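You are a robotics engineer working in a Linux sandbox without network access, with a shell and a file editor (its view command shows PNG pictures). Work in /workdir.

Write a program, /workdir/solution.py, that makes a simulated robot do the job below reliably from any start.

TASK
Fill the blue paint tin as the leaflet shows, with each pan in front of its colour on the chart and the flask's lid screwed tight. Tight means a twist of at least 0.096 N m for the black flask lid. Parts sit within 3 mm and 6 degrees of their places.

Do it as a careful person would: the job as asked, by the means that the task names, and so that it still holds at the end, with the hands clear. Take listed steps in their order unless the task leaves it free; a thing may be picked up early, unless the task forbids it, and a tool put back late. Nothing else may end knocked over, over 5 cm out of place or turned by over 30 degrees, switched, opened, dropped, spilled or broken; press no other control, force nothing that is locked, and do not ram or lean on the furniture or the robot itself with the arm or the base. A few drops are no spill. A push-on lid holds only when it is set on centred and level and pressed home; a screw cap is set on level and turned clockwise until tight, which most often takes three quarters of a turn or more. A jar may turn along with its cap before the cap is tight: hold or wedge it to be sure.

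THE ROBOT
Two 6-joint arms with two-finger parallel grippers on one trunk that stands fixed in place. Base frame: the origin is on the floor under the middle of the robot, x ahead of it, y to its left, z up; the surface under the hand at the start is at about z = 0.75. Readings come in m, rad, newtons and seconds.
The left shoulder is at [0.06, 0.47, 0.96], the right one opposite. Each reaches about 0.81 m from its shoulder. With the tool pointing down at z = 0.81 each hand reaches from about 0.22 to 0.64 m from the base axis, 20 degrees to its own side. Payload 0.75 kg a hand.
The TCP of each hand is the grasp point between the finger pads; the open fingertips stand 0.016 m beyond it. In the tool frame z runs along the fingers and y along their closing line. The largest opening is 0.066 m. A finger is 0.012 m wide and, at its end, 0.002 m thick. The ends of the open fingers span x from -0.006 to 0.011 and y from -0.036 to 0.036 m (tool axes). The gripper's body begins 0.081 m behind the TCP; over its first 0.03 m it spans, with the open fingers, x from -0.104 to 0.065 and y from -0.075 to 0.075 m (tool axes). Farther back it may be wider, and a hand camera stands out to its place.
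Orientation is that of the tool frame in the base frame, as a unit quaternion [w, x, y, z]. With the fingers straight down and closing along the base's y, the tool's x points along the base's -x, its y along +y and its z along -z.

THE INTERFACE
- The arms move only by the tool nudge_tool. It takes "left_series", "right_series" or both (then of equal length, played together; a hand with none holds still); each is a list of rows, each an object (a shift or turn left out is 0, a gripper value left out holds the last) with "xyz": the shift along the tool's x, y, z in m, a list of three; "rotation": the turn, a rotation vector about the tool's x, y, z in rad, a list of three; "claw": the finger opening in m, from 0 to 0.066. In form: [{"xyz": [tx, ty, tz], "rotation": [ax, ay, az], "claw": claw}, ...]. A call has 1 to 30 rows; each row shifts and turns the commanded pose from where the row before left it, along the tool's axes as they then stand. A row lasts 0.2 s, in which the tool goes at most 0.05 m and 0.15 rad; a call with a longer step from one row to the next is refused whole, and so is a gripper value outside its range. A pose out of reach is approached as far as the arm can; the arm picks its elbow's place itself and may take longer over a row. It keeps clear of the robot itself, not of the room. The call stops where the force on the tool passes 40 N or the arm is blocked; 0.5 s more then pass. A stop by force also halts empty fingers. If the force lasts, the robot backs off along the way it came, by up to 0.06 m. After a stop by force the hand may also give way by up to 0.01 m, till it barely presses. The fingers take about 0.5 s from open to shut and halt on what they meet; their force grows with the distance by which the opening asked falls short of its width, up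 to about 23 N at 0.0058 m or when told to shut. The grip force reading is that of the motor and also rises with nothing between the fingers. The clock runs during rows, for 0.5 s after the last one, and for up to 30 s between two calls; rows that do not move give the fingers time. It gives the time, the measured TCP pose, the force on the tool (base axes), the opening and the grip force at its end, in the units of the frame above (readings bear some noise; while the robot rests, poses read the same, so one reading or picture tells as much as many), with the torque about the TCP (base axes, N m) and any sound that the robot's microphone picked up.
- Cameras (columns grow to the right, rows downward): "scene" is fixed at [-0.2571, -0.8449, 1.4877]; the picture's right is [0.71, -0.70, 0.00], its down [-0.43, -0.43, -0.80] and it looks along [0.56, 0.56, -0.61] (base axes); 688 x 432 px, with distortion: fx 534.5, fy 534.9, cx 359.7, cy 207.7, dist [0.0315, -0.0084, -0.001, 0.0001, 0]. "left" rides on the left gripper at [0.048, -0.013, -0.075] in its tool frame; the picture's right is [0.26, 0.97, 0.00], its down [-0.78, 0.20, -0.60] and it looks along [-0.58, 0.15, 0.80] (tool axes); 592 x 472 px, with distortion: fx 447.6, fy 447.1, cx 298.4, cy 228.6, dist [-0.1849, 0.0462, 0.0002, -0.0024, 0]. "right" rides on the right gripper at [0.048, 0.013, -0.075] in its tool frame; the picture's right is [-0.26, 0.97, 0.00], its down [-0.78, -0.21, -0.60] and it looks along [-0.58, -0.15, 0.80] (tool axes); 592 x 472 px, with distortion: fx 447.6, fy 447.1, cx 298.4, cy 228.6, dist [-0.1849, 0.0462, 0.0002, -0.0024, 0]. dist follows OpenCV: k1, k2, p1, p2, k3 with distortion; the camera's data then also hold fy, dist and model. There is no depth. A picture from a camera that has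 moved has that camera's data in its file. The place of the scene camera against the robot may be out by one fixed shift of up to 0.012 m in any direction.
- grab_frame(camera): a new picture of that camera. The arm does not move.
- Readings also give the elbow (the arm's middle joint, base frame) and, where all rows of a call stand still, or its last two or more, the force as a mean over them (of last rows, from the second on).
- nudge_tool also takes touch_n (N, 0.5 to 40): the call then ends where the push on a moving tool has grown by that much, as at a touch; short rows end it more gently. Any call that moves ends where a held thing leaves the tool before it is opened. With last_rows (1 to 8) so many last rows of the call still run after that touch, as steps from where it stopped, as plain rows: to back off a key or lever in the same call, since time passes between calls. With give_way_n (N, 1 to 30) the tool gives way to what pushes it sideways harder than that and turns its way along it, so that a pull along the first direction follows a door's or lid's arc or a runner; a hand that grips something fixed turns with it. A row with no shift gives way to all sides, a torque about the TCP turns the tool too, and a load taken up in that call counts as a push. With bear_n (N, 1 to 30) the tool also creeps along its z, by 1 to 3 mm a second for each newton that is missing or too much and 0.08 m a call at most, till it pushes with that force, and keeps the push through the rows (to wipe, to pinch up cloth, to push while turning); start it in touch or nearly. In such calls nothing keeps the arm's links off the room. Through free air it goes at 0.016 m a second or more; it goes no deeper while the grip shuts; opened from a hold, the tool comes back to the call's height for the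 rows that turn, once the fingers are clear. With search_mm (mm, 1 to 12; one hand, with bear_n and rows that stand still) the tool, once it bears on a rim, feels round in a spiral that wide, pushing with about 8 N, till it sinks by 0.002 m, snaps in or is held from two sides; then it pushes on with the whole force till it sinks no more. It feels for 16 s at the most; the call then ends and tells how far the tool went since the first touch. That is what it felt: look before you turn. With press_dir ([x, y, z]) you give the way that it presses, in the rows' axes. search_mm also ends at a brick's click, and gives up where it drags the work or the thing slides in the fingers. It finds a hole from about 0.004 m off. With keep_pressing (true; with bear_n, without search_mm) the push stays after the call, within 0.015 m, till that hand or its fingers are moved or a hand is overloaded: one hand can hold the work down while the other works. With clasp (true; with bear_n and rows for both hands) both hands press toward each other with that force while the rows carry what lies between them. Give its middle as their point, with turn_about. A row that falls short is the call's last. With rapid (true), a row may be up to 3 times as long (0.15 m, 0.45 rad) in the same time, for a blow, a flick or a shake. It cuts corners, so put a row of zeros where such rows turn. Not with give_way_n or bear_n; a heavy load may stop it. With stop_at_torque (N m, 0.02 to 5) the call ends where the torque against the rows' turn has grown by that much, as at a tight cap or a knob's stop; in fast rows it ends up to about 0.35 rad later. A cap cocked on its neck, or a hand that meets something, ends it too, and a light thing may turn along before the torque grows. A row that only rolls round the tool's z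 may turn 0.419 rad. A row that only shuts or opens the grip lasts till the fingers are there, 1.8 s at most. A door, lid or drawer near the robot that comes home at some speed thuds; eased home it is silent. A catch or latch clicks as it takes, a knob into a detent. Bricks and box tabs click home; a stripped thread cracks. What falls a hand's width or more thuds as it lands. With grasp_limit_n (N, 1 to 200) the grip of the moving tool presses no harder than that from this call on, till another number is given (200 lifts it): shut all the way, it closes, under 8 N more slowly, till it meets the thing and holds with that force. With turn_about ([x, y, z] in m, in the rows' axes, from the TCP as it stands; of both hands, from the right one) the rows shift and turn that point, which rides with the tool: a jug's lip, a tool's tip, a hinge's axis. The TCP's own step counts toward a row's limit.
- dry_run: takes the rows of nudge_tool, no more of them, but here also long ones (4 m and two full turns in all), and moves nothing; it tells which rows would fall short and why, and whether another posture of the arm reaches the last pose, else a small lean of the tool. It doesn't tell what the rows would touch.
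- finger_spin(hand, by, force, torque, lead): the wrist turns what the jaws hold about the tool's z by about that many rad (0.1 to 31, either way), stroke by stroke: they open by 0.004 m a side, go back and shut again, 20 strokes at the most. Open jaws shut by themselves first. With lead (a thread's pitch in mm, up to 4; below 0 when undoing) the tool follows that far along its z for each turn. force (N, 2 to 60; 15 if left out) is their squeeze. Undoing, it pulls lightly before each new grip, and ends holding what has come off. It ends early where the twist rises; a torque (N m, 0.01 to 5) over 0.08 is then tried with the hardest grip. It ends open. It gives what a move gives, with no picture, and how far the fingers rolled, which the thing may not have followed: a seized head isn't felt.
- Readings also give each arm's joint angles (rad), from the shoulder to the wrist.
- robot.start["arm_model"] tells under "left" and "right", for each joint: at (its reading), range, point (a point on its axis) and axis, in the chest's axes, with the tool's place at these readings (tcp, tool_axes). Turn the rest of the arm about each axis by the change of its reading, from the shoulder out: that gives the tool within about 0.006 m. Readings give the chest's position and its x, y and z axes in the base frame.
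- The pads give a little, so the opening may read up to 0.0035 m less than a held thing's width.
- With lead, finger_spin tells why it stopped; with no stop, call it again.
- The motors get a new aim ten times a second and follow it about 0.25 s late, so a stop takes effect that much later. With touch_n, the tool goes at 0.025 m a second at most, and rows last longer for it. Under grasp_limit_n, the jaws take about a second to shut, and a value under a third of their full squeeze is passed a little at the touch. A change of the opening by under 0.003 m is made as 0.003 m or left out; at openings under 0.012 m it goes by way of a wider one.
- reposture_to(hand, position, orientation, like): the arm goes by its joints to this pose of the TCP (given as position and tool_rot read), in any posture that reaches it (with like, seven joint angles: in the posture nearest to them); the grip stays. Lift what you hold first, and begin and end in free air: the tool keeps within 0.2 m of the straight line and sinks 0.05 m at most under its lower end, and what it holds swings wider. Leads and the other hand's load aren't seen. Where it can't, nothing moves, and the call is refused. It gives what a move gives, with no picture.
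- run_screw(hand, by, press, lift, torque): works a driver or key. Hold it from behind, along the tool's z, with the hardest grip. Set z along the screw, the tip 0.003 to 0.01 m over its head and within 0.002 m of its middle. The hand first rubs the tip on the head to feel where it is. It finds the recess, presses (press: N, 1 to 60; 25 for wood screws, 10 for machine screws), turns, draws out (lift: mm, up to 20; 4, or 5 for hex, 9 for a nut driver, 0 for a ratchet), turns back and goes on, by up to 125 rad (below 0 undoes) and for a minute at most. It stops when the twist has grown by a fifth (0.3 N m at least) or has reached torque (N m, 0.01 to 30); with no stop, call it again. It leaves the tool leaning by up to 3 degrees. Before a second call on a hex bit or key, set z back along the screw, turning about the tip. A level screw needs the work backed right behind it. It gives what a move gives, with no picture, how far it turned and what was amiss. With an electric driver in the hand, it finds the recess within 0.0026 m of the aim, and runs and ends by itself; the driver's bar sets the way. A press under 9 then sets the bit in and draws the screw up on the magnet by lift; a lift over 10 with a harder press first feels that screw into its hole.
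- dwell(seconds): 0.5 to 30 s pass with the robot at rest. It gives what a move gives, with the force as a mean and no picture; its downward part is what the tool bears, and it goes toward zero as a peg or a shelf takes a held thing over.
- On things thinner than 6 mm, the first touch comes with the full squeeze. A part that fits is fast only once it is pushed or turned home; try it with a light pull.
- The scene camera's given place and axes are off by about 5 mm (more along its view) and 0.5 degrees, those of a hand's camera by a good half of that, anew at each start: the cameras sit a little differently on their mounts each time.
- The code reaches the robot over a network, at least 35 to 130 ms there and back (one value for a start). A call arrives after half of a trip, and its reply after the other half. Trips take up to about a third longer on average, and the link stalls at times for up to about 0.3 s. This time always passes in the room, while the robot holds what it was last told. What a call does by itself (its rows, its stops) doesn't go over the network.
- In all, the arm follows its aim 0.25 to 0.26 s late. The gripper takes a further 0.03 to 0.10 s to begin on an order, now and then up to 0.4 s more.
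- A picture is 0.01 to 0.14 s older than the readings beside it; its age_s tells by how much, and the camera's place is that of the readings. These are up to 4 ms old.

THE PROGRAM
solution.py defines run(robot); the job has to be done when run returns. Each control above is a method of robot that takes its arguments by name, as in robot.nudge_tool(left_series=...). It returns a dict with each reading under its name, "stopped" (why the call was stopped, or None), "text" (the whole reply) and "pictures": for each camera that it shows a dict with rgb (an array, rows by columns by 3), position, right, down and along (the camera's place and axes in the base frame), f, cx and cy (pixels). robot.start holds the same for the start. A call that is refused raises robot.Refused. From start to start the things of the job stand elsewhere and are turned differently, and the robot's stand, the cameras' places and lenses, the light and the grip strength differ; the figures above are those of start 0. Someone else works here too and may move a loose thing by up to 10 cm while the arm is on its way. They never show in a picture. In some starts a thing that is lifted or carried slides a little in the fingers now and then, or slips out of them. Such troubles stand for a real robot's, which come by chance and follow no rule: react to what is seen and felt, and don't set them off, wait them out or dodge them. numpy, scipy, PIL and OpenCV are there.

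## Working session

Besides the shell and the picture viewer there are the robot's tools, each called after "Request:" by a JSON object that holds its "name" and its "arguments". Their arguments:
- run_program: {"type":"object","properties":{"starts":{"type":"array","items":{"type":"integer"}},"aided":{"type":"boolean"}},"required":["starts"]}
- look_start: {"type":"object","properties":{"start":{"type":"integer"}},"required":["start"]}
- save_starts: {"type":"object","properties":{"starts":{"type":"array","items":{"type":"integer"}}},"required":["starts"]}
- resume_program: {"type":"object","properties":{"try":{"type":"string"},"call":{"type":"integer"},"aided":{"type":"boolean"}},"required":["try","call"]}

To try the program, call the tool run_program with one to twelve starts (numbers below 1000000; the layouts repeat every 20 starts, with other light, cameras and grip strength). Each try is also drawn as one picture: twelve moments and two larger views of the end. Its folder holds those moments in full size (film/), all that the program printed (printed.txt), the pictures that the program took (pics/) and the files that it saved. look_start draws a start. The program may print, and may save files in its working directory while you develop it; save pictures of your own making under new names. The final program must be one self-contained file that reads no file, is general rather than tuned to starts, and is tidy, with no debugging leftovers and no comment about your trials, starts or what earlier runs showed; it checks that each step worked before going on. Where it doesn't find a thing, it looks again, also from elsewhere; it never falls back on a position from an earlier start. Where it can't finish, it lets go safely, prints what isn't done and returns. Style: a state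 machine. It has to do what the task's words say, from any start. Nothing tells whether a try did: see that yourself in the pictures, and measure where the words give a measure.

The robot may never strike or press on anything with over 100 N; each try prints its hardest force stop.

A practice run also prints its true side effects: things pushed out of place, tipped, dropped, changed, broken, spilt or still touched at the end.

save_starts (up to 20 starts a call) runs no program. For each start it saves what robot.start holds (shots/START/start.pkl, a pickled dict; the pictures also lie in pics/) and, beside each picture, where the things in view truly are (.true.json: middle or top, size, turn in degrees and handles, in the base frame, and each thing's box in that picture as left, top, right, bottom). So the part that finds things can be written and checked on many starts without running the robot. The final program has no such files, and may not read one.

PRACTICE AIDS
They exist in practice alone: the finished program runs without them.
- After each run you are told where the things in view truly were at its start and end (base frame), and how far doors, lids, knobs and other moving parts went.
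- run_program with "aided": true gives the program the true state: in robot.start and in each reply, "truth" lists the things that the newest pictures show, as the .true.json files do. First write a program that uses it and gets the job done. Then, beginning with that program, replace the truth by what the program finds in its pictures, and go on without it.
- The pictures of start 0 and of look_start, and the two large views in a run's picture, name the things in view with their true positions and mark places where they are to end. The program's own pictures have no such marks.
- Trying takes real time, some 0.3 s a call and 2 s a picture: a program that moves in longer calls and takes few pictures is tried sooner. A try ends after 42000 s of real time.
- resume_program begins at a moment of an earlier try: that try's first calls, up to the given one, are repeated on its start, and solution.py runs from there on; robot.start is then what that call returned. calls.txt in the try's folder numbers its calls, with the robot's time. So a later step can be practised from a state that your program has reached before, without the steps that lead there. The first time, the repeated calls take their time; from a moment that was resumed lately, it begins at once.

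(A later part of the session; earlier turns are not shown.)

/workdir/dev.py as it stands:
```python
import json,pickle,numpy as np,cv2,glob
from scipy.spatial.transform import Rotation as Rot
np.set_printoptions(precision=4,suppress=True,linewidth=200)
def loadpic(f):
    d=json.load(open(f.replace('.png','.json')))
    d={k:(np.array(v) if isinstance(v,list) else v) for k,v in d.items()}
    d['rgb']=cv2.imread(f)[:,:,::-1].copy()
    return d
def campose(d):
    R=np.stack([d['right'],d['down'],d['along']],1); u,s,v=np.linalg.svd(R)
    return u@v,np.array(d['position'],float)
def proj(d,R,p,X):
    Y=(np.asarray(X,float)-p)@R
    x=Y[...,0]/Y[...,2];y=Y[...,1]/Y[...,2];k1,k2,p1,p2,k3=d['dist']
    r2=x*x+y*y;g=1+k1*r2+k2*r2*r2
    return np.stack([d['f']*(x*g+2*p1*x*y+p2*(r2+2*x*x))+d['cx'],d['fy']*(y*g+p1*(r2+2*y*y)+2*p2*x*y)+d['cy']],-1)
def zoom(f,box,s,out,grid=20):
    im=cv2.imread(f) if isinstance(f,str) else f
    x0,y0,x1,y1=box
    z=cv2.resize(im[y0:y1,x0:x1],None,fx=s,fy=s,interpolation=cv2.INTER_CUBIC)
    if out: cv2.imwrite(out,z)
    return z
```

View /workdir/v/a.png

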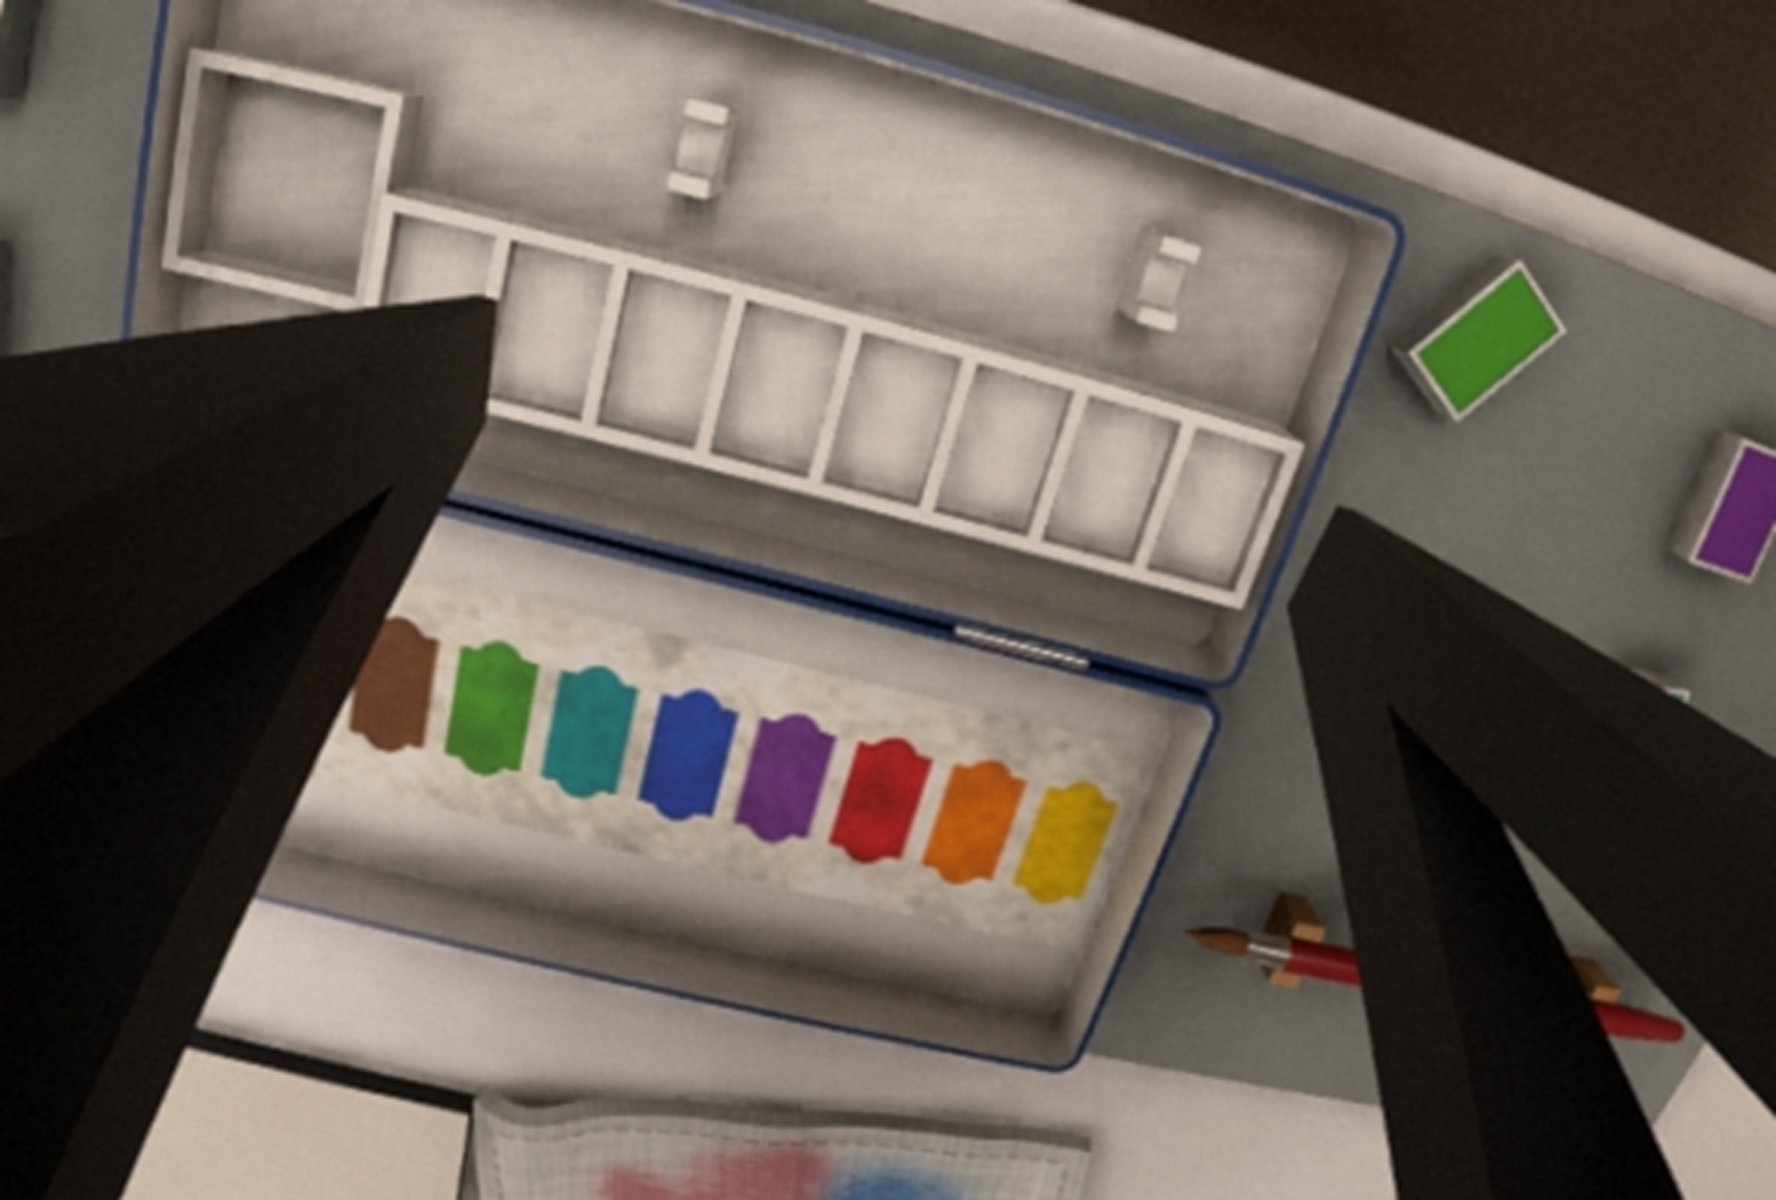

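View /workdir/v/b.png

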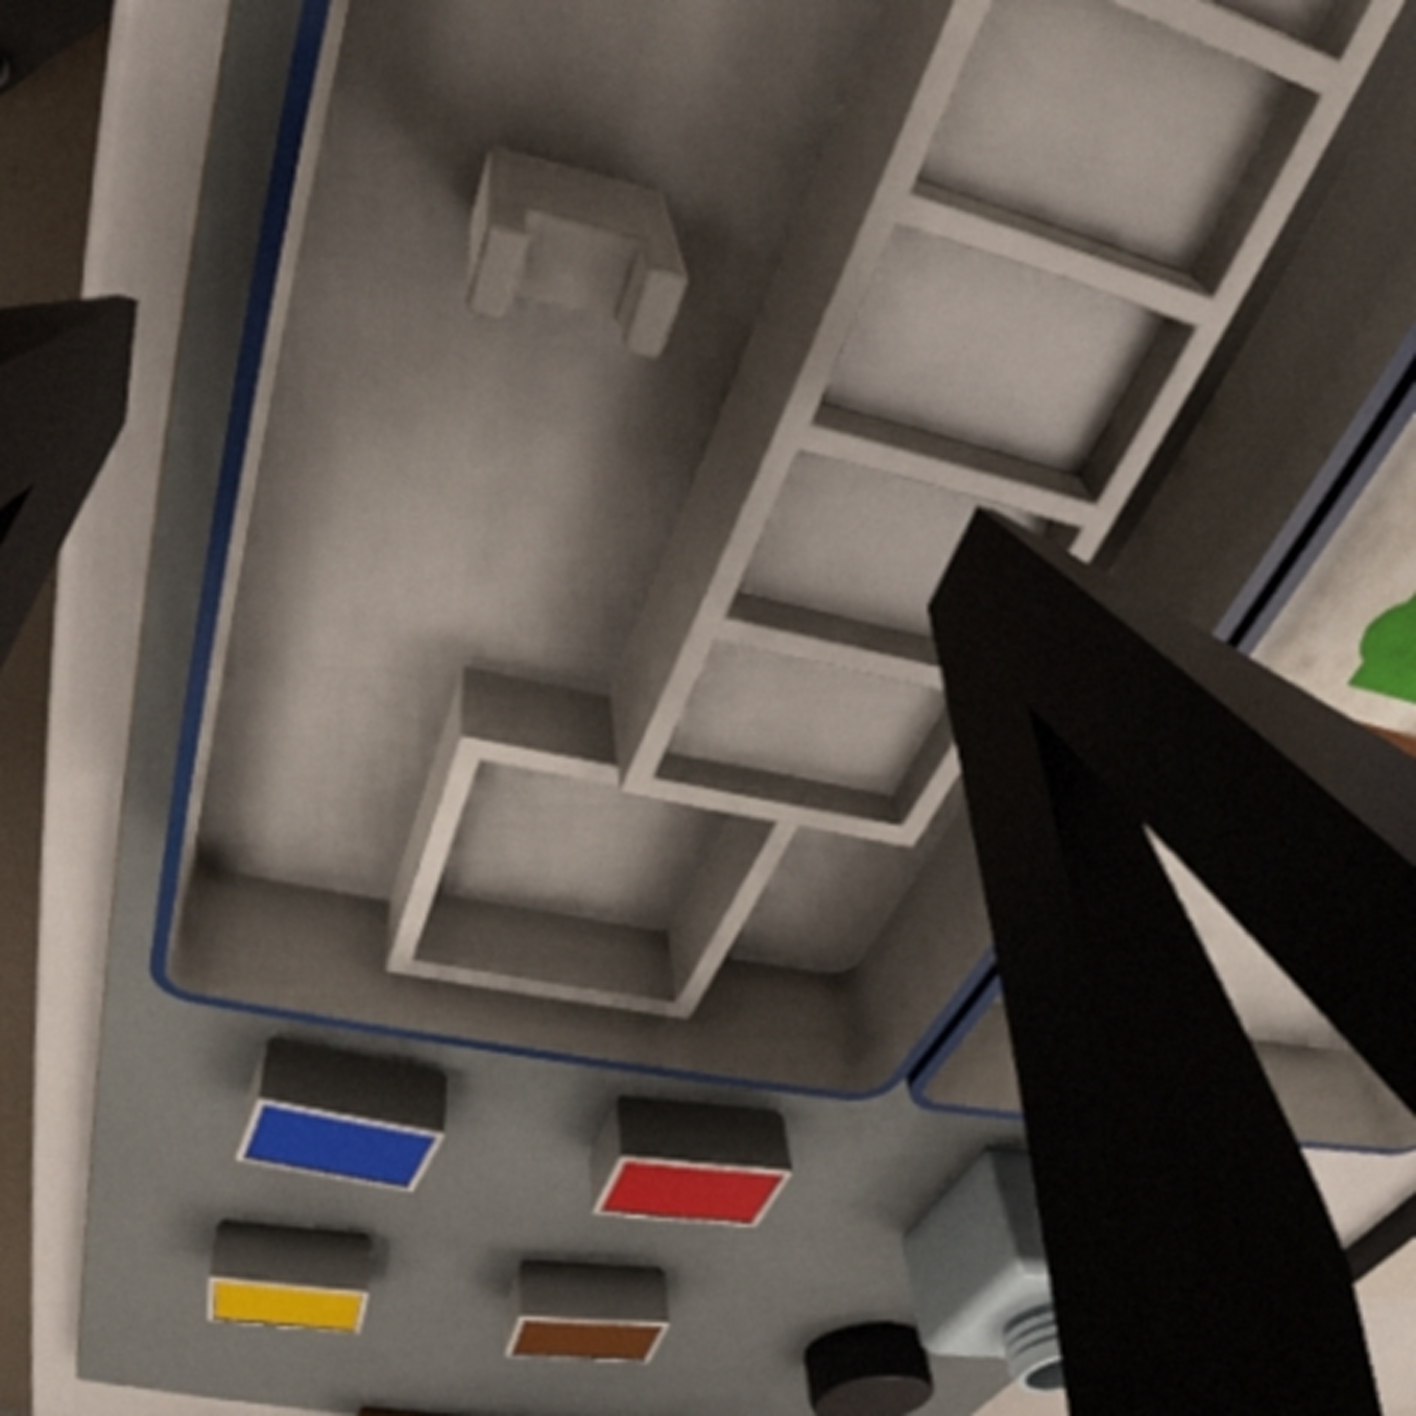

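```bash
cd /workdir; cat > ba0.py <<'E'
from dev import *
from scipy.optimize import least_squares
P='runs/004_start2/pics/'
O=np.array([0.402,0.05,0.756])
par=dict(x0=0,x1=36,y0=-70,y1=110,zt=18,fx0=-20,fx1=20,fy0=-112,fy1=-70,zf=14,cx=104,cy=100,cp=22,cz=0,kx=-25,kd=7,ky1=-20,ky2=80,kz=18)
def pan(c,yaw):
    a=np.radians(yaw);u=np.array([np.cos(a),np.sin(a),0]);v=np.array([-np.sin(a),np.cos(a),0])
    return [np.array([*c,13])+s*9.5*u+t*15*v for s,t in((1,1),(1,-1),(-1,-1),(-1,1))]
def pts(q):
    g=lambda *a:np.array([q[k] if isinstance(k,str) else k for k in a],float)
    A=[(g('x0','y0','zt'),(386,193)),(g('x0','y1','zt'),(1305,440)),(g('x1','y1','zt'),(1241,609)),(g('fx0','fy0','zf'),(191,50)),(g('fx0','fy1','zf'),(404,94)),(g('fx1','fy0','zf'),(164,267))]
    for i,u in enumerate([(1065,842),(974,821),(880,800),(785,778),(688,754),(590,731),(491,707)]): A.append((g('cx',q['cy']-i*q['cp'],'cz'),u))
    A+=[(g(q['kx']-q['kd'],'ky1','kz'),(706,112)),(g(q['kx']+q['kd'],'ky1','kz'),(690,185)),(g(q['kx']-q['kd'],'ky2','kz'),(1180,248)),(g(q['kx']+q['kd'],'ky2','kz'),(1157,318))]
    A+=[(g(-51+1.8,117-1.8,26),(1399,217)),(g(51-1.8,117-1.8,26),(1238,683)),(g(155-1.8,117-1.8,25),(1073,1066))]
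    B=[(g('x0','y0','zt'),(622,790)),(g('x1','y0','zt'),(910,845)),(g('fx0','fy1','zf'),(461,738)),(g('fx0','fy0','zf'),(388,968)),(g('fx1','fy0','zf'),(688,1017)),(g(q['kx']-q['kd'],'ky1','kz'),(498,272)),(g(q['kx']+q['kd'],'ky1','kz'),(655,312))]
    B+=[(g(-51+1.8,-117+1.8,26),(158,990)),(g(51-1.8,-117+1.8,26),(885,1094))]
    return A,B
pa=[(pan((-34,147),58),[(1520,260),(1566,329),(1457,421),(1409,351)])]
pb=[(pan((-19,-165),-94),[(257,1098),(444,1134),(412,1190),(238,1158)]),(pan((41,-165),-87),[(620,1156),(791,1175),(757,1225),(594,1213)]),(pan((-19,-225),-85),[(209,1275),(369,1291),(360,1333),(207,1319)]),(pan((41,-225),-84),[(519,1317),(668,1322),(650,1362),(506,1356)])]
ds=[loadpic(P+'003_left.png'),loadpic(P+'022_left.png')]
keys=list(par)
def res(x,show=False):
    q=dict(zip(keys,x[12:]));out=[]
    for i,(L,pp,off) in enumerate(zip(pts(q),(pa,pb),((0,0),(120,0)))):
        d=ds[i];R,p=campose(d);p=(p-O)*1000+x[6*i:6*i+3];R=Rot.from_rotvec(x[6*i+3:6*i+6]).as_matrix()@R
        px=lambda u:(np.array(u)+0.5)/3-0.5+off
        for X,u in L: out+=list(proj(d,R,p,X)-px(u))
        for C,U in pp:
            c=proj(d,R,p,np.array(C));U=px(U)
            cc=c-c.mean(0);UU=U-U.mean(0)
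            idx=[np.argmin(np.linalg.norm(cc-u,axis=1)) for u in UU]
            out+=list((c[idx]-U).ravel())
        out+=list(x[6*i:6*i+3]/30)
    out+=[(q['cz']-2)/2,(q['fx1']-q['fx0']-q['fy1']+q['fy0'])]
    return np.array(out)
r=least_squares(res,np.r_[np.zeros(12),list(par.values())])
print(r.x[:3],np.degrees(r.x[3:6]),r.x[6:9],np.degrees(r.x[9:12]));print({k:round(float(v),1) for k,v in zip(keys,r.x[12:])});print(r.fun.round(1))
E
python3 ba0.py
```

```text
[-1.3646 -3.548   2.3132] [-2.2323 -0.8624  1.3166] [-7.7555 -5.0284 -2.4886] [-1.8869 -1.9588  1.0529]
{'x0': -2.1, 'x1': 34.9, 'y0': -73.6, 'y1': 113.6, 'zt': 19.3, 'fx0': -20.3, 'fx1': 23.2, 'fy0': -119.1, 'fy1': -75.8, 'zf': 13.0, 'cx': 106.3, 'cy': 100.1, 'cp': 23.0, 'cz': 2.0, 'kx': -24.3, 'kd': 6.9, 'ky1': -16.9, 'ky2': 75.3, 'kz': 22.6}
[ 0.  -0.2 -0.5  0.9  0.3 -0.4  0.5 -0.2 -0.5  0.6 -0.1  0.1  0.1  0.3 -0.   0.3  0.  -0.1 -0.2 -0.3 -0.2  0.  -0.1 -0.2  0.3 -0.1  0.2 -0.4 -0.3 -0.2 -0.1  0.1  0.1 -0.1  1.7  2.  -1.5 -0.3  0.7
  0.5 -0.7 -1.  -0.3 -0.5  0.4 -0.8 -0.  -0.2 -0.  -0.1  0.1 -0.5 -0.   0.3  0.   0.1 -0.3 -0.4  0.4 -0.2 -0.   0.2 -0.2  0.1  0.1  0.3  0.3 -1.8  1.8  0.3 -0.6  0.7 -0.6  0.3  0.2 -1.   0.   0.4
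 -0.5  1.2 -1.8 -0.   0.2 -0.6 -0.2 -0.3  0.4  0.1  0.2  0.   0.3  0.1  0.3  0.3 -0.4  1.   0.3 -0.4  0.2 -0.3  0.  -0.3 -0.2 -0.1 -0.   0.2]
```

```bash
cd /workdir; cat > kin0.py <<'E'
from dev import *
log=pickle.load(open('runs/004_start2/log.pkl','rb'))
st=pickle.load(open('shots/2/start.pkl','rb'))
def qR(q): return Rot.from_quat([q[1],q[2],q[3],q[0]]).as_matrix()
def fk(m,q):
    R=np.eye(3);t=np.zeros(3)
    for a,p,q0,qq in zip(m['axis'],m['point'],m['at'],q):
        a=np.array(a)
        if not a.any():continue
        Rj=Rot.from_rotvec(a/np.linalg.norm(a)*(qq-q0)).as_matrix();p=np.array(p)
        t=t+R@(p-Rj@p);R=R@Rj
    return R@np.array(m['tcp'])+t+[0,0,0.96],R@np.array(m['tool_axes']).T
for h in('left','right'):
    m=st['arm_model'][h]
    P=np.array(m['point']+[m['tcp']]);print(np.linalg.norm(np.diff(P,axis=0),axis=1))
    print(fk(m,np.zeros(7)))
    for r in log[::2]:
        p,R=fk(m,r[h+'_joint angles'])
        print(h,r[h+'_joint angles'],(p-r[h+'_position'])*1000,np.degrees(Rot.from_matrix(R@qR(r[h+'_tool_rot']).T).as_rotvec()),r['chest position'])
for s in range(0,20,3):
    st=pickle.load(open(f'shots/{s}/start.pkl','rb'))
    for h in('left','right'):
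        m=st['arm_model'][h];P=np.array(m['point']+[m['tcp']]);p,R=fk(m,np.zeros(7));print(s,np.linalg.norm(np.diff(P,axis=0),axis=1),p,R.ravel())
E
python3 kin0.py
```

```text
[0.048  0.     0.3059 0.2    0.1    0.1047 0.095 ]
(array([0.1195, 0.4699, 1.7598]), array([[ 1.    ,  0.0009, -0.0008],
       [-0.0009,  1.    , -0.    ],
       [ 0.0008,  0.0001,  1.    ]]))
left [0.888, 0.206, 0.0, 1.497, 0.002, 1.459, 0.885] [ 0.245  -0.0693 -0.1438] [ 0.0288 -0.0205  0.0001] [0.0001, 0.0001, 0.96]
left [0.785, 0.81, 0.0, 0.916, 0.187, 1.593, 0.77] [-0.0891 -0.08   -0.3497] [-0.0542 -0.018   0.0238] [0.0001, 0.0001, 0.96]
left [0.785, 0.73, 0.0, 1.312, 0.009, 1.087, 0.773] [-0.0468 -0.0776 -0.4701] [-0.0348  0.1077 -0.0616] [0.0001, 0.0001, 0.96]
left [0.775, 0.796, 0.0, 1.18, 0.246, 1.428, 0.702] [ 0.0345  0.3935 -0.2064] [ 0.0042  0.0247 -0.0415] [0.0001, 0.0001, 0.96]
left [0.845, 0.642, 0.0, 1.459, 0.007, 1.058, -0.733] [-0.4554  0.2266 -0.4059] [ 0.1411  0.115  -0.0053] [0.0001, 0.0001, 0.96]
left [0.757, 0.698, 0.0, 1.379, 0.0, 1.079, -0.812] [ 0.0388 -0.0953 -0.3133] [ 0.0344 -0.0475 -0.0135] [0.0001, 0.0001, 0.96]
left [0.466, 0.63, 0.0, 1.386, 0.01, 1.157, 0.452] [ 0.2465  0.3199 -0.1019] [-0.0181 -0.0345 -0.0597] [0.0001, 0.0001, 0.96]
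left [0.337, 0.087, 0.0, 1.848, 0.017, 1.215, 0.325] [-0.0009 -0.2541 -0.1486] [-0.0219  0.0184 -0.0698] [0.0001, 0.0001, 0.96]
left [0.337, 0.087, 0.0, 1.848, 0.017, 1.215, 0.325] [-0.0009 -0.2541 -0.1486] [-0.0219  0.0184 -0.0698] [0.0001, 0.0001, 0.96]
left [0.337, 0.087, 0.0, 1.848, 0.017, 1.215, 0.325] [-0.0009 -0.3541 -0.1486] [-0.0219  0.0184 -0.0698] [0.0001, 0.0001, 0.96]
left [0.337, 0.087, 0.0, 1.848, 0.017, 1.215, 0.325] [-0.0009 -0.3541 -0.1486] [-0.0219  0.0184 -0.0698] [0.0001, 0.0001, 0.96]
left [0.337, 0.087, 0.0, 1.848, 0.017, 1.215, 0.325] [ 0.0991 -0.3541 -0.1486] [-0.0219  0.0184 -0.0698] [0.0001, 0.0001, 0.96]
[0.0481 0.     0.3058 0.2    0.1    0.1047 0.095 ]
(array([ 0.1196, -0.47  ,  1.7597]), array([[ 1.    , -0.0007, -0.0007],
       [ 0.0008,  1.    ,  0.    ],
       [ 0.0007,  0.    ,  1.    ]]))
right [0.702, 0.124, 0.0, 1.614, 0.002, 1.407, 0.703] [-0.3901  0.3186  0.0048] [-0.0419 -0.0476  0.1106] [0.0001, 0.0001, 0.96]
right [0.702, 0.124, 0.0, 1.614, 0.002, 1.407, 0.703] [-0.3901  0.3186  0.1048] [-0.0419 -0.0476  0.1106] [0.0001, 0.0001, 0.96]
right [0.702, 0.124, 0.0, 1.614, 0.002, 1.407, 0.703] [-0.2901  0.3186  0.1048] [-0.0419 -0.0476  0.1106] [0.0001, 0.0001, 0.96]
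right [0.702, 0.124, 0.0, 1.614, 0.002, 1.407, 0.703] [-0.2901  0.3186  0.1048] [-0.0419 -0.0476  0.1106] [0.0001, 0.0001, 0.96]
right [0.702, 0.124, 0.0, 1.614, 0.002, 1.407, 0.703] [-0.2901  0.3186  0.1048] [-0.0419 -0.0476  0.1106] [0.0001, 0.0001, 0.96]
right [0.702, 0.124, 0.0, 1.614, 0.002, 1.407, 0.703] [-0.2901  0.3186  0.1048] [-0.0419 -0.0476  0.1106] [0.0001, 0.0001, 0.96]
right [0.702, 0.124, 0.0, 1.614, 0.002, 1.407, 0.703] [-0.2901  0.3186  0.1048] [-0.0419 -0.0476  0.1106] [0.0001, 0.0001, 0.96]
right [0.702, 0.124, 0.0, 1.614, 0.002, 1.407, 0.703] [-0.2901  0.3186  0.1048] [-0.0419 -0.0476  0.1106] [0.0001, 0.0001, 0.96]
right [0.63, 0.787, 0.0, 1.154, 0.003, 1.206, 0.63] [0.3674 0.019  0.3597] [ 0.0601 -0.0393  0.0095] [0.0001, 0.0001, 0.96]
right [0.895, 0.913, 0.0, 0.92, -0.002, 1.312, 0.894] [ 0.4334 -0.1973 -0.3957] [ 0.0049 -0.0049 -0.0705] [0.0001, 0.0001, 0.96]
right [0.96, 1.185, 0.0, 0.386, -0.002, 1.576, -0.618] [-0.2135 -0.3544  0.2307] [0.048  0.0876 0.046 ] [0.0001, 0.0001, 0.96]
right [1.079, 0.031, 0.0, 1.936, -0.586, 1.41, 2.028] [-0.2134  0.1903 -0.1253] [-0.0347 -0.0014 -0.0209] [0.0001, 0.0001, 0.96]
0 [0.0481 0.     0.3059 0.2    0.1    0.1047 0.095 ] [0.1195 0.47   1.7598] [ 1.      0.0007 -0.0008 -0.0007  1.     -0.      0.0008  0.      1.    ]
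0 [0.048  0.     0.3059 0.2    0.1    0.1047 0.095 ] [ 0.1196 -0.47    1.7597] [ 1.     -0.0009 -0.0006  0.0008  1.     -0.      0.0007  0.      1.    ]
3 [0.0481 0.     0.3059 0.1999 0.1    0.1047 0.095 ] [0.1194 0.47   1.7597] [ 1.      0.0009 -0.0009 -0.001   1.      0.      0.0008  0.      1.    ]
3 [0.048  0.     0.3058 0.2    0.1    0.1047 0.095 ] [ 0.1193 -0.47    1.7597] [ 1.     -0.0008 -0.0009  0.0008  1.      0.0001  0.0009 -0.0001  1.    ]
6 [0.048  0.     0.3059 0.2    0.0999 0.1047 0.095 ] [0.1195 0.47   1.7597] [ 1.      0.0009 -0.0009 -0.0009  1.0001 -0.      0.0009  0.      1.    ]
6 [0.0481 0.     0.3058 0.1999 0.1    0.1047 0.095 ] [ 0.1195 -0.47    1.7597] [ 1.     -0.0008 -0.0007  0.0008  1.     -0.0001  0.0007  0.0001  1.    ]
9 [0.0481 0.     0.3058 0.2    0.1001 0.1048 0.0949] [0.1194 0.4701 1.7598] [ 1.      0.0007 -0.0008 -0.0007  1.      0.0002  0.0008 -0.0001  1.    ]
9 [0.048  0.     0.3058 0.2    0.1    0.1048 0.0949] [ 0.1194 -0.47    1.7598] [ 1.     -0.0008 -0.0007  0.0007  1.     -0.      0.0007  0.      1.0001]
12 [0.048  0.     0.3058 0.2001 0.1    0.1047 0.095 ] [0.1195 0.4699 1.7598] [ 1.      0.0007 -0.0008 -0.0008  1.     -0.0001  0.0009  0.0001  1.    ]
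12 [0.0481 0.     0.3058 0.2    0.1    0.1048 0.0949] [ 0.1195 -0.4701  1.7597] [ 1.     -0.0008 -0.0007  0.0008  1.      0.      0.0007  0.      1.    ]
15 [0.048  0.     0.3058 0.2001 0.1    0.1047 0.095 ] [0.1194 0.47   1.7598] [ 1.      0.0007 -0.0008 -0.0007  1.      0.      0.0008 -0.0001  1.    ]
15 [0.0481 0.     0.3059 0.2    0.1    0.1047 0.095 ] [ 0.1194 -0.4699  1.7598] [ 1.     -0.0008 -0.0008  0.0008  1.     -0.      0.0009  0.      1.    ]
18 [0.0481 0.     0.3059 0.2    0.0999 0.1047 0.095 ] [0.1195 0.4699 1.7597] [ 1.      0.0008 -0.0008 -0.0008  1.      0.      0.0009  0.      1.    ]
18 [0.048  0.     0.3058 0.2    0.1    0.1047 0.095 ] [ 0.1195 -0.47    1.7597] [ 1.     -0.0009 -0.0007  0.0009  1.     -0.0001  0.0007  0.      1.    ]
```

```bash
cd /workdir; mkdir -p src; cat > src/kin.py <<'E'
import numpy as np
import cv2
from scipy.spatial.transform import Rotation

HANDS = ("left", "right")
SIGN = {"left": -1.0, "right": 1.0}
SHOULDER = {"left": np.array([0.06, 0.47, 0.96]), "right": np.array([0.06, -0.47, 0.96])}
UPPER = np.array([0.05955, 0.0, 0.3])
FOREARM, HAND = 0.3, 0.1997
Q_LOW = np.array([-3.05, -1.81, 0.035, -3.05, -1.83, -3.05])
Q_HIGH = np.array([3.05, 1.22, 3.10, 3.05, 2.19, 3.05])
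EX, EY, EZ = np.eye(3)
DOWN = np.diag([-1.0, 1.0, -1.0])


def exp(v):
    return cv2.Rodrigues(np.asarray(v, float).reshape(3, 1))[0]


def log(R):
    return Rotation.from_matrix(R).as_rotvec()


def wrap(a, period=2 * np.pi):
    return (a + period / 2) % period - period / 2


def chain(hand, q):
    """TCP position, tool axes, and each joint's point and axis."""
    s = SIGN[hand]
    R, p = np.eye(3), SHOULDER[hand]
    points, axes = [], []
    links = (0 * EZ, UPPER, 0 * EZ, FOREARM * EZ, 0 * EZ, HAND * EZ)
    for angle, axis, link in zip(q, (s * EZ, EY, EY, s * EZ, EY, s * EZ), links):
        points.append(p)
        axes.append(R @ axis)
        R = R @ exp(axis * angle)
        p = p + R @ link
    return p, R, np.array(points), np.array(axes)


def fk(hand, q):
    return chain(hand, q)[:2]


def jacobian(hand, q):
    p, _, points, axes = chain(hand, q)
    return np.vstack([np.cross(axes, p - points).T, axes.T])


def ik(hand, p, R):
    """Elbow-up joint angles for a TCP pose, or None if it is out of reach."""
    s = SIGN[hand]
    w = p - HAND * R[:, 2] - SHOULDER[hand]
    upper, bend = np.hypot(UPPER[0], UPPER[2]), np.arctan2(UPPER[0], UPPER[2])
    c = (w @ w - upper ** 2 - FOREARM ** 2) / (2 * upper * FOREARM)
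    if abs(c) > 1:
        return None
    elbow = np.arccos(c)
    q1 = s * np.arctan2(w[1], w[0])
    lean = np.arctan2(np.hypot(w[0], w[1]), w[2])
    q2 = lean - np.arctan2(FOREARM * np.sin(elbow), upper + FOREARM * c) - bend
    q3 = elbow + bend
    M = (exp(s * q1 * EZ) @ exp((q2 + q3) * EY)).T @ R
    q5 = np.arccos(np.clip(M[2, 2], -1, 1))
    return np.array([q1, q2, q3, s * np.arctan2(M[1, 2], M[0, 2]), q5, s * np.arctan2(M[2, 1], -M[2, 0])])


def read_joints(hand, reply):
    """Joint angles, sharpened by the finer readings of the TCP and the elbow."""
    q = np.delete(np.array(reply[hand + "_joint angles"], float), 2)
    shift = np.array(reply["chest position"]) - [0, 0, 0.96]
    p, R, points, axes = chain(hand, q)
    J = jacobian(hand, q)
    Je = np.cross(axes, points[2] - points).T * [1, 1, 0, 0, 0, 0]
    w, x, y, z = reply[hand + "_tool_rot"]
    turn = log(Rotation.from_quat([x, y, z, w]).as_matrix() @ R.T)
    A = np.vstack([np.eye(6) / 3e-4, J[:3] / 6e-5, J[3:] / 6e-4, Je / 6e-5])
    b = np.r_[np.zeros(6), (reply[hand + "_position"] - shift - p) / 6e-5, turn / 6e-4,
              (reply[hand + "_elbow"] - shift - points[2]) / 6e-5]
    return q + np.linalg.lstsq(A, b, rcond=None)[0]


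def facing(yaw=0.0, tilt=0.0):
    """Tool axes pointing down, turned by yaw, the fingers leaning away from the camera by tilt."""
    return exp(yaw * EZ) @ exp(-tilt * EY) @ DOWN
E
cat > /tmp/t.py <<'E'
import sys; sys.path.insert(0,'/workdir'); sys.path.insert(0,'/workdir/src')
from dev import *; from kin import *
log_=pickle.load(open('runs/004_start2/log.pkl','rb'))
for r in log_[::3]:
  for h in HANDS:
    q=read_joints(h,r);p,R=fk(h,q)
    print(h,(q-np.delete(r[h+'_joint angles'],2))*1000,(p-r[h+'_position'])*1000,np.abs(ik(h,p,R)-q).max())
print(facing(0,0.3))
E
python3 /tmp/t.py
cat > src/exp1.py <<'E'
import pickle
def run(robot):
    st=robot.start
    qc={h:read_joints(h,st) for h in HANDS}
    LOG=[]
    def move(tg,n=1,still=0,claw=None):
        kw={}
        for h in tg:
            rows=[];p0,R0=fk(h,qc[h])
            for i in range(1,n+1):
                p,R=fk(h,qc[h]+(tg[h]-qc[h])*i/n)
                rows.append({'xyz':(R0.T@(p-p0)).tolist(),'rotation':log(R0.T@R).tolist()});p0,R0=p,R
                if claw is not None: rows[-1]['claw']=claw
            kw[h+'_series']=rows+[{}]*still
            qc[h]=tg[h].copy()
        r=robot.nudge_tool(**kw)
        r.pop('truth',None)
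        LOG.append(dict(qc={h:qc[h].copy() for h in HANDS},r=r))
        return r
    o=np.array([0.402,0.05,0])
    base={'left':ik('left',o+[0.02,0.07,0.83],facing(-np.pi/2)),'right':ik('right',o+[0.0,-0.2,0.86],facing(np.pi/2))}
    move(base,20,2,0.03)
    seq=list(range(0,30,2))+list(range(30,-30,-2))+list(range(-30,0,2))
    sc=np.array([1,1,1,1.5,1.5,1.5])*1e-3
    for k,a in enumerate(seq):
        move({h:base[h]+a*sc for h in HANDS})
        if k%3==0: LOG[-1]['pic']=robot.grab_frame(camera='left')['pictures']['left']
    for a in (30,-30,0,30,0,15,-15,20,-20,25,-25):
        move({h:base[h]+a*sc for h in HANDS})
        for i in range(2):
            r=robot.dwell(seconds=0.5);LOG.append(dict(qc={h:qc[h].copy() for h in HANDS},r=r))
    pickle.dump(LOG,open('log.pkl','wb'))
E
cat src/kin.py src/exp1.py > solution.py
```

```text
left [ 0.7872 -0.6306  0.3065 -0.1639 -0.0273  0.3123] [-0.1303 -0.1418  0.043 ] 4.440892098500626e-16
right [-1.2797  0.3933 -0.0996  0.0142  0.0024  0.2773] [-0.0984 -0.0513 -0.0194] 4.440892098500626e-16
left [ 0.8646  0.3578 -0.1932 -0.4175  0.3351  0.4655] [-0.1422 -0.1868 -0.0931] 2.220446049250313e-16
right [-1.1807  0.4314  0.1141  0.073   0.0287  0.2951] [-0.0745 -0.0496  0.0027] 2.220446049250313e-16
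left [ 0.4864  0.2044 -0.8052  0.4852 -0.3394  0.3896] [-0.0688  0.0318 -0.0504] 4.440892098500626e-16
right [-1.1807  0.4314  0.1141  0.073   0.0287  0.2951] [-0.0745 -0.0496  0.0027] 2.220446049250313e-16
left [ 0.4701 -0.1851  1.2612  0.2894  0.0431  0.0469] [-0.036  -0.0755  0.1662] 2.220446049250313e-16
right [-1.1807  0.4314  0.1141  0.073   0.0287  0.2951] [-0.0745 -0.0496  0.0027] 2.220446049250313e-16
left [ 0.5999  0.347  -0.4135  0.6404  0.2225  0.4364] [ 0.0104  0.0041 -0.1191] 2.220446049250313e-16
right [-1.1807  0.4314  0.1141  0.073   0.0287  0.2951] [-0.0745 -0.0496  0.0027] 2.220446049250313e-16
left [-0.4243  0.0825 -0.2587  0.1727  0.1807  0.3049] [-0.003  -0.0766 -0.0953] 2.220446049250313e-16
right [ 0.2314 -0.1818  0.6215  0.2218 -0.2919 -0.1235] [-0.0799 -0.197   0.1378] 6.661338147750939e-16
left [-0.5751  0.0646 -0.2177  0.0804  0.2251  0.2811] [ 0.0012 -0.1016 -0.1005] 4.440892098500626e-16
right [ 0.8617 -1.126   0.9811 -0.1684  0.2748  0.0842] [-0.0675 -0.0289  0.077 ] 1.1102230246251565e-15
left [-0.5751  0.0646 -0.2177  0.0804  0.2251  0.2811] [ 0.0012 -0.1016 -0.1005] 4.440892098500626e-16
right [-1.1181 -1.6236  1.3581 -0.22    0.0859 -0.2546] [-0.0435 -0.058   0.1707] 6.661338147750939e-16
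[[-0.9553  0.      0.2955]
 [ 0.      1.      0.    ]
 [-0.2955  0.     -0.9553]]
```

Request:
{"name": "run_program", "arguments": {"starts": [2]}}

```text
start 2: the program crashed; ended at 62 s after 85 calls; force stops 0; side effects: none; picture: runs/005_start2/film.png
truly, at the start (base frame, m): yellow paint pan middle [0.383, -0.175, 0.762], turned -85.0 degrees; orange paint pan middle [0.443, 0.215, 0.762], turned -97.0 degrees; red paint pan middle [0.443, -0.115, 0.762], turned -87.0 degrees; purple paint pan middle [0.383, 0.275, 0.762], turned -90.0 degrees; blue paint pan middle [0.383, -0.115, 0.762], turned -94.0 degrees; teal paint pan middle [0.443, 0.275, 0.762], turned -82.0 degrees; green paint pan middle [0.368, 0.197, 0.762], turned 58.0 degrees; brown paint pan middle [0.443, -0.175, 0.762], turned -84.0 degrees; red travel brush middle [0.517, 0.258, 0.77], turned -32.0 degrees; square water flask middle [0.517, -0.125, 0.774], turned -90.0 degrees; black flask lid middle [0.517, -0.195, 0.763], turned -90.0 degrees; blue paint tin middle [0.402, 0.05, 0.769], turned -90.0 degrees; paint parts board middle [0.455, 0.05, 0.761], turned -90.0 degrees; paint tin lid middle [0.506, 0.05, 0.762], turned to 180.0 degrees (shut 0.0, open 180.0); paint rag middle [0.683, 0.122, 0.759], its own corners [[0.762, 0.178, 0.754], [0.776, 0.094, 0.753], [0.624, 0.027, 0.753], [0.599, 0.191, 0.754]], 80% lying open
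truly, at the end (base frame, m): yellow paint pan middle [0.383, -0.175, 0.762], turned -85.0 degrees; orange paint pan middle [0.443, 0.215, 0.762], turned -97.0 degrees; red paint pan middle [0.443, -0.115, 0.762], turned -87.0 degrees; purple paint pan middle [0.383, 0.275, 0.762], turned -90.0 degrees; blue paint pan middle [0.383, -0.115, 0.762], turned -94.0 degrees; teal paint pan middle [0.443, 0.275, 0.762], turned -82.0 degrees; green paint pan middle [0.368, 0.197, 0.762], turned 58.0 degrees; brown paint pan middle [0.443, -0.175, 0.762], turned -84.0 degrees; red travel brush middle [0.517, 0.258, 0.77], turned -32.0 degrees; square water flask middle [0.517, -0.125, 0.774], turned -90.0 degrees; black flask lid middle [0.517, -0.195, 0.763], turned -90.0 degrees; blue paint tin middle [0.402, 0.05, 0.769], turned -90.0 degrees; paint parts board middle [0.455, 0.05, 0.761], turned -90.0 degrees; paint tin lid middle [0.506, 0.05, 0.762], turned to 180.0 degrees (shut 0.0, open 180.0); eraser middle [0.65, -0.225, 0.756], turned -65.0 degrees; paint rag middle [0.683, 0.122, 0.759], its own corners [[0.762, 0.178, 0.754], [0.776, 0.094, 0.753], [0.624, 0.027, 0.753], [0.599, 0.191, 0.754]], 80% lying open
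truly, parts that move: paint tin lid turns from 0 (shut) to 180 (open) degrees: 180 at the start, 180 to 180 on the way, 180 at the end
Traceback (most recent call last):
  File "solution.py", line 115, in run
    move({h:base[h]+a*sc for h in HANDS})
    ~~~~^^^^^^^^^^^^^^^^^^^^^^^^^^^^^^^^^
  File "solution.py", line 102, in move
    r=robot.nudge_tool(**kw)
Refused: row 1 steps farther than a row can; nothing moved
```

```bash
cd /workdir; python3 - <<'E'
s=open('src/kin.py').read()
a=s.index('    shift = np.array(reply["chest position"])'); b=s.index('    p, R, points, axes = chain(hand, q)\n    J =')
s=s[:a]+s[b:]
s=s.replace('np.eye(6) / 3e-4, J[:3] / 6e-5, J[3:] / 6e-4, Je / 6e-5','np.eye(6) / 6e-4, J[:3] / 1e-4, J[3:] / 7e-4, Je / 1e-4').replace('(reply[hand + "_position"] - shift - p) / 6e-5, turn / 6e-4','(reply[hand + "_position"] - p) / 1e-4, turn / 7e-4').replace('(reply[hand + "_elbow"] - shift - points[2]) / 6e-5','(reply[hand + "_elbow"] - points[2]) / 1e-4')
open('src/kin.py','w').write(s)
s=open('src/exp1.py').read()
s=s.replace("""        move({h:base[h]+a*sc for h in HANDS})
        for i""","""        move({h:base[h]+a*sc for h in HANDS},2)
        for i""")
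open('src/exp1.py','w').write(s)
E
cat src/kin.py src/exp1.py > solution.py
```

```text
(no output)
```

Request:
{"name": "run_program", "arguments": {"starts": [2], "aided": true}}

```text
start 2: the program ran to its end; ended at 95 s after 114 calls; force stops 0; side effects: none; picture: runs/006_start2/film.png
truly, at the start (base frame, m): yellow paint pan middle [0.383, -0.175, 0.762], turned -85.0 degrees; orange paint pan middle [0.443, 0.215, 0.762], turned -97.0 degrees; red paint pan middle [0.443, -0.115, 0.762], turned -87.0 degrees; purple paint pan middle [0.383, 0.275, 0.762], turned -90.0 degrees; blue paint pan middle [0.383, -0.115, 0.762], turned -94.0 degrees; teal paint pan middle [0.443, 0.275, 0.762], turned -82.0 degrees; green paint pan middle [0.368, 0.197, 0.762], turned 58.0 degrees; brown paint pan middle [0.443, -0.175, 0.762], turned -84.0 degrees; red travel brush middle [0.517, 0.258, 0.77], turned -32.0 degrees; square water flask middle [0.517, -0.125, 0.774], turned -90.0 degrees; black flask lid middle [0.517, -0.195, 0.763], turned -90.0 degrees; blue paint tin middle [0.402, 0.05, 0.769], turned -90.0 degrees; paint parts board middle [0.455, 0.05, 0.761], turned -90.0 degrees; paint tin lid middle [0.506, 0.05, 0.762], turned to 180.0 degrees (shut 0.0, open 180.0); paint rag middle [0.683, 0.122, 0.759], its own corners [[0.762, 0.178, 0.754], [0.776, 0.094, 0.753], [0.624, 0.027, 0.753], [0.599, 0.191, 0.754]], 80% lying open
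truly, at the end (base frame, m): yellow paint pan middle [0.383, -0.175, 0.762], turned -85.0 degrees; orange paint pan middle [0.443, 0.215, 0.762], turned -97.0 degrees; red paint pan middle [0.443, -0.115, 0.762], turned -87.0 degrees; purple paint pan middle [0.383, 0.275, 0.762], turned -90.0 degrees; blue paint pan middle [0.383, -0.115, 0.762], turned -94.0 degrees; teal paint pan middle [0.443, 0.275, 0.762], turned -82.0 degrees; green paint pan middle [0.368, 0.197, 0.762], turned 58.0 degrees; brown paint pan middle [0.443, -0.175, 0.762], turned -84.0 degrees; red travel brush middle [0.517, 0.258, 0.77], turned -32.0 degrees; square water flask middle [0.517, -0.125, 0.774], turned -90.0 degrees; black flask lid middle [0.517, -0.195, 0.763], turned -90.0 degrees; blue paint tin middle [0.402, 0.05, 0.769], turned -90.0 degrees; paint parts board middle [0.455, 0.05, 0.761], turned -90.0 degrees; paint tin lid middle [0.506, 0.05, 0.762], turned to 180.0 degrees (shut 0.0, open 180.0); paint rag middle [0.683, 0.122, 0.759], its own corners [[0.762, 0.178, 0.754], [0.776, 0.094, 0.753], [0.624, 0.027, 0.753], [0.599, 0.191, 0.754]], 80% lying open; eraser middle [0.65, -0.225, 0.756], turned -65.0 degrees
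truly, parts that move: paint tin lid turns from 0 (shut) to 180 (open) degrees: 180 at the start, 180 to 180 on the way, 180 at the end
```

```bash
cd /workdir; python3 -c "import matplotlib" ; cat >> dev.py <<'E'
import sys; sys.path.insert(0,'/workdir/src')
def plot(panels,out,cols=3,W=420,H=280):
    ims=[]
    cl=[(200,0,0),(0,0,220),(0,150,0),(150,0,150),(0,150,200),(0,0,0)]
    for title,series in panels:
        im=np.full((H,W,3),255,np.uint8)
        X=np.concatenate([np.asarray(s[0],float) for s in series]);Y=np.concatenate([np.asarray(s[1],float) for s in series])
        x0,x1,y0,y1=X.min(),X.max()+1e-9,Y.min(),Y.max()+1e-9
        f=lambda x,y:(int(50+(x-x0)/(x1-x0)*(W-60)),int(H-20-(y-y0)/(y1-y0)*(H-45)))
        for t in np.linspace(0,1,5):
            y=y0+t*(y1-y0);cv2.line(im,f(x0,y),f(x1,y),(225,225,225));cv2.putText(im,f'{y:.3g}',(0,f(x0,y)[1]+4),0,0.38,(0,0,0))
            x=x0+t*(x1-x0);cv2.line(im,f(x,y0),f(x,y1),(225,225,225));cv2.putText(im,f'{x:.3g}',(f(x,y0)[0]-14,H-5),0,0.38,(0,0,0))
        for k,s in enumerate(series):
            P=[f(x,y) for x,y in zip(s[0],s[1])]
            if len(s)<3:
                for a,b in zip(P,P[1:]):cv2.line(im,a,b,cl[k%6],1,cv2.LINE_AA)
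            for a in P:cv2.circle(im,a,2,cl[k%6],-1)
        cv2.putText(im,title,(60,14),0,0.5,(0,0,0));ims.append(im)
    while len(ims)%cols: ims.append(np.full((H,W,3),255,np.uint8))
    cv2.imwrite(out,np.vstack([np.hstack(ims[i:i+cols]) for i in range(0,len(ims),cols)]))
E
cat > /tmp/t.py <<'E'
import sys; sys.path.insert(0,'/workdir')
from dev import *; from kin import *
L=pickle.load(open('runs/006_start2/log.pkl','rb'))
pan=[]
D={h:(np.array([l['qc'][h] for l in L])*1000,np.array([read_joints(h,l['r']) for l in L])*1000) for h in HANDS}
for j in range(6):
    pan.append((f'j{j+1} q vs cmd',[(D[h][0][:61,j]-D[h][0][0,j],D[h][1][:61,j]-D[h][0][0,j]) for h in HANDS]))
plot(pan,'v/a.png')
np.set_printoptions(precision=1)
for i in range(61,len(L)): print((D['left'][0][i]-D['left'][0][0])[0].round(),D['left'][1][i]-D['left'][0][i],D['right'][1][i]-D['right'][0][i],L[i]['r'].get('left_mean force'))
print(D['left'][0][0],D['right'][0][0])
E
python3 /tmp/t.py
```

```text
30.0 [ 0.3 -9.2 -9.  -2.7 -3.1 -1.2] [ -7.3  -5.3 -15.2  -0.6   5.5  -8.1] None
30.0 [ 0.2 -9.2 -8.1 -1.7 -2.7 -1.4] [ -5.9  -3.9 -14.9  -1.2   5.7  -7.4] [1.79, -1.28, 3.1]
30.0 [ 0.2 -9.2 -8.1 -1.7 -2.7 -1.4] [ -5.9  -3.9 -14.9  -1.2   5.7  -7.4] [1.92, -1.35, 2.79]
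-30.0 [ 2.5 23.7 -2.9  8.5 18.7  3.9] [-0.1 17.4  5.   7.8  9.5  0.5] None
-30.0 [ 2.3 23.9 -3.8  7.4 17.9  2.8] [-0.2 17.4  4.9  7.3  8.1 -1.8] [-0.8, 0.6, -5.14]
-30.0 [ 2.3 23.9 -3.8  7.4 17.9  2.8] [-0.2 17.4  4.9  7.3  8.1 -1.8] [-0.77, 0.25, -5.05]
0.0 [ -2.7  -4.6 -16.3   0.9   6.8  -5.2] [ -2.8  -9.6 -10.4  -4.5   1.3  -8.2] None
0.0 [ -2.6  -3.  -16.4   1.9   7.3  -5.3] [-2.7 -9.6 -9.9 -4.3  1.3 -7. ] [1.8, -1.13, 2.92]
0.0 [ -2.6  -3.  -16.4   1.9   7.3  -5.3] [-2.7 -9.6 -9.9 -4.3  1.3 -7. ] [1.87, -1.3, 3.12]
30.0 [ -4.4  -1.3 -19.4  -6.6   5.6  -5.2] [ -5.2  -5.  -11.2  -3.3  -2.   -8. ] None
30.0 [ -4.4  -1.8 -16.7  -5.3   5.5  -3.1] [ -4.9  -4.8 -10.6  -3.5  -1.7  -6.7] [2.36, -1.47, 2.76]
30.0 [ -4.4  -1.8 -16.7  -5.3   5.5  -3.1] [ -4.9  -4.8 -10.6  -3.5  -1.7  -6.7] [2.18, -1.19, 2.51]
0.0 [ 7.2 23.2  2.4  1.7  5.5  8.7] [ 7.6 23.9 -5.4  2.8 11.4  8.9] None
0.0 [ 7.3 23.   2.7 -0.1  4.5  9.1] [ 7.7 23.4 -5.1  1.6  7.   9.1] [-0.22, -0.59, -5.0]
0.0 [ 7.3 23.   2.7 -0.1  4.5  9.1] [ 7.7 23.4 -5.1  1.6  7.   9.1] [-0.12, -0.51, -4.96]
15.0 [ -2.9   7.2 -11.4  -1.9  -2.3   0.7] [ -7.3   8.5 -15.4   0.4   2.7 -13.2] None
15.0 [ -2.8   7.2 -11.3  -1.8  -2.3   0.7] [ -6.    8.6 -15.1   0.7   4.1 -13.2] [5.79, -4.79, 0.38]
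15.0 [ -2.8   7.2 -11.3  -1.8  -2.3   0.7] [ -6.    8.6 -15.1   0.7   4.1 -13.2] [6.12, -4.46, 0.53]
-15.0 [ 2.  21.   4.7  2.3  7.7  3.4] [ 2.2 21.1  1.8  8.2  4.5 -0.3] None
-15.0 [ 1.8 20.8  4.4  1.4  7.3  3.4] [ 2.5 19.9  0.8  6.7  1.7  0.1] [-1.15, 0.35, -4.94]
-15.0 [ 1.8 20.8  4.4  1.4  7.3  3.4] [ 2.5 19.9  0.8  6.7  1.7  0.1] [-0.81, 0.24, -4.82]
20.0 [ -4.1  -4.8 -11.4  -4.8  -1.5  -4.3] [ -5.9  -5.7 -16.6  -2.3   4.5 -10. ] None
20.0 [ -3.8  -3.4 -11.8  -2.9   3.7  -2.7] [ -5.2  -4.7 -17.1  -1.8   5.   -8.7] [0.8, 0.13, 2.45]
20.0 [ -3.8  -3.4 -11.8  -2.9   3.7  -2.7] [ -5.2  -4.7 -17.1  -1.8   5.   -8.7] [0.96, -0.42, 2.23]
-20.0 [-0.1 21.9  4.   3.3  5.9  1.5] [ 5.2 19.8  1.9  4.3  8.7  6.1] None
-20.0 [-0.1 21.9  3.9  3.2  5.8  1.4] [ 5.1 18.9  1.8  3.6  7.4  3.3] [-0.92, 0.19, -4.99]
-20.0 [-0.1 21.9  3.9  3.2  5.8  1.4] [ 5.1 18.9  1.8  3.6  7.4  3.3] [-0.92, 0.18, -5.05]
25.0 [ -2.8  -0.7 -20.1  -5.9   4.6  -3.8] [ -9.7  -8.   -7.2   1.1  -5.1 -10.3] None
25.0 [ -2.5  -0.3 -16.5  -4.2   3.8  -2.9] [-9.3 -7.7 -4.8  1.2 -4.8 -9.6] [1.1, -0.6, 3.07]
25.0 [ -2.5  -0.3 -16.5  -4.2   3.8  -2.9] [-9.3 -7.7 -4.8  1.2 -4.8 -9.6] [0.79, -0.24, 2.81]
-25.0 [-1.7 24.   8.8  6.4 -1.1  1.8] [ 1.9 21.8  2.3  8.   6.7 -0.3] None
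-25.0 [-1.7 23.9  8.8  5.3 -2.9  0.3] [ 1.9 21.8  0.4  6.6  5.8 -2.4] [0.57, -0.71, -4.95]
-25.0 [-1.7 23.9  8.8  5.3 -2.9  0.3] [ 1.9 21.8  0.4  6.6  5.8 -2.4] [0.34, -0.9, -5.29]
[ 768.5  668.2 1346.6   -0.  1126.8 -802.3] [ 752.2  513.2 1514.7    0.  1113.7 -818.6]Traceback (most recent call last):
  File "<string>", line 1, in <module>
    import matplotlib
ModuleNotFoundError: No module named 'matplotlib'
```

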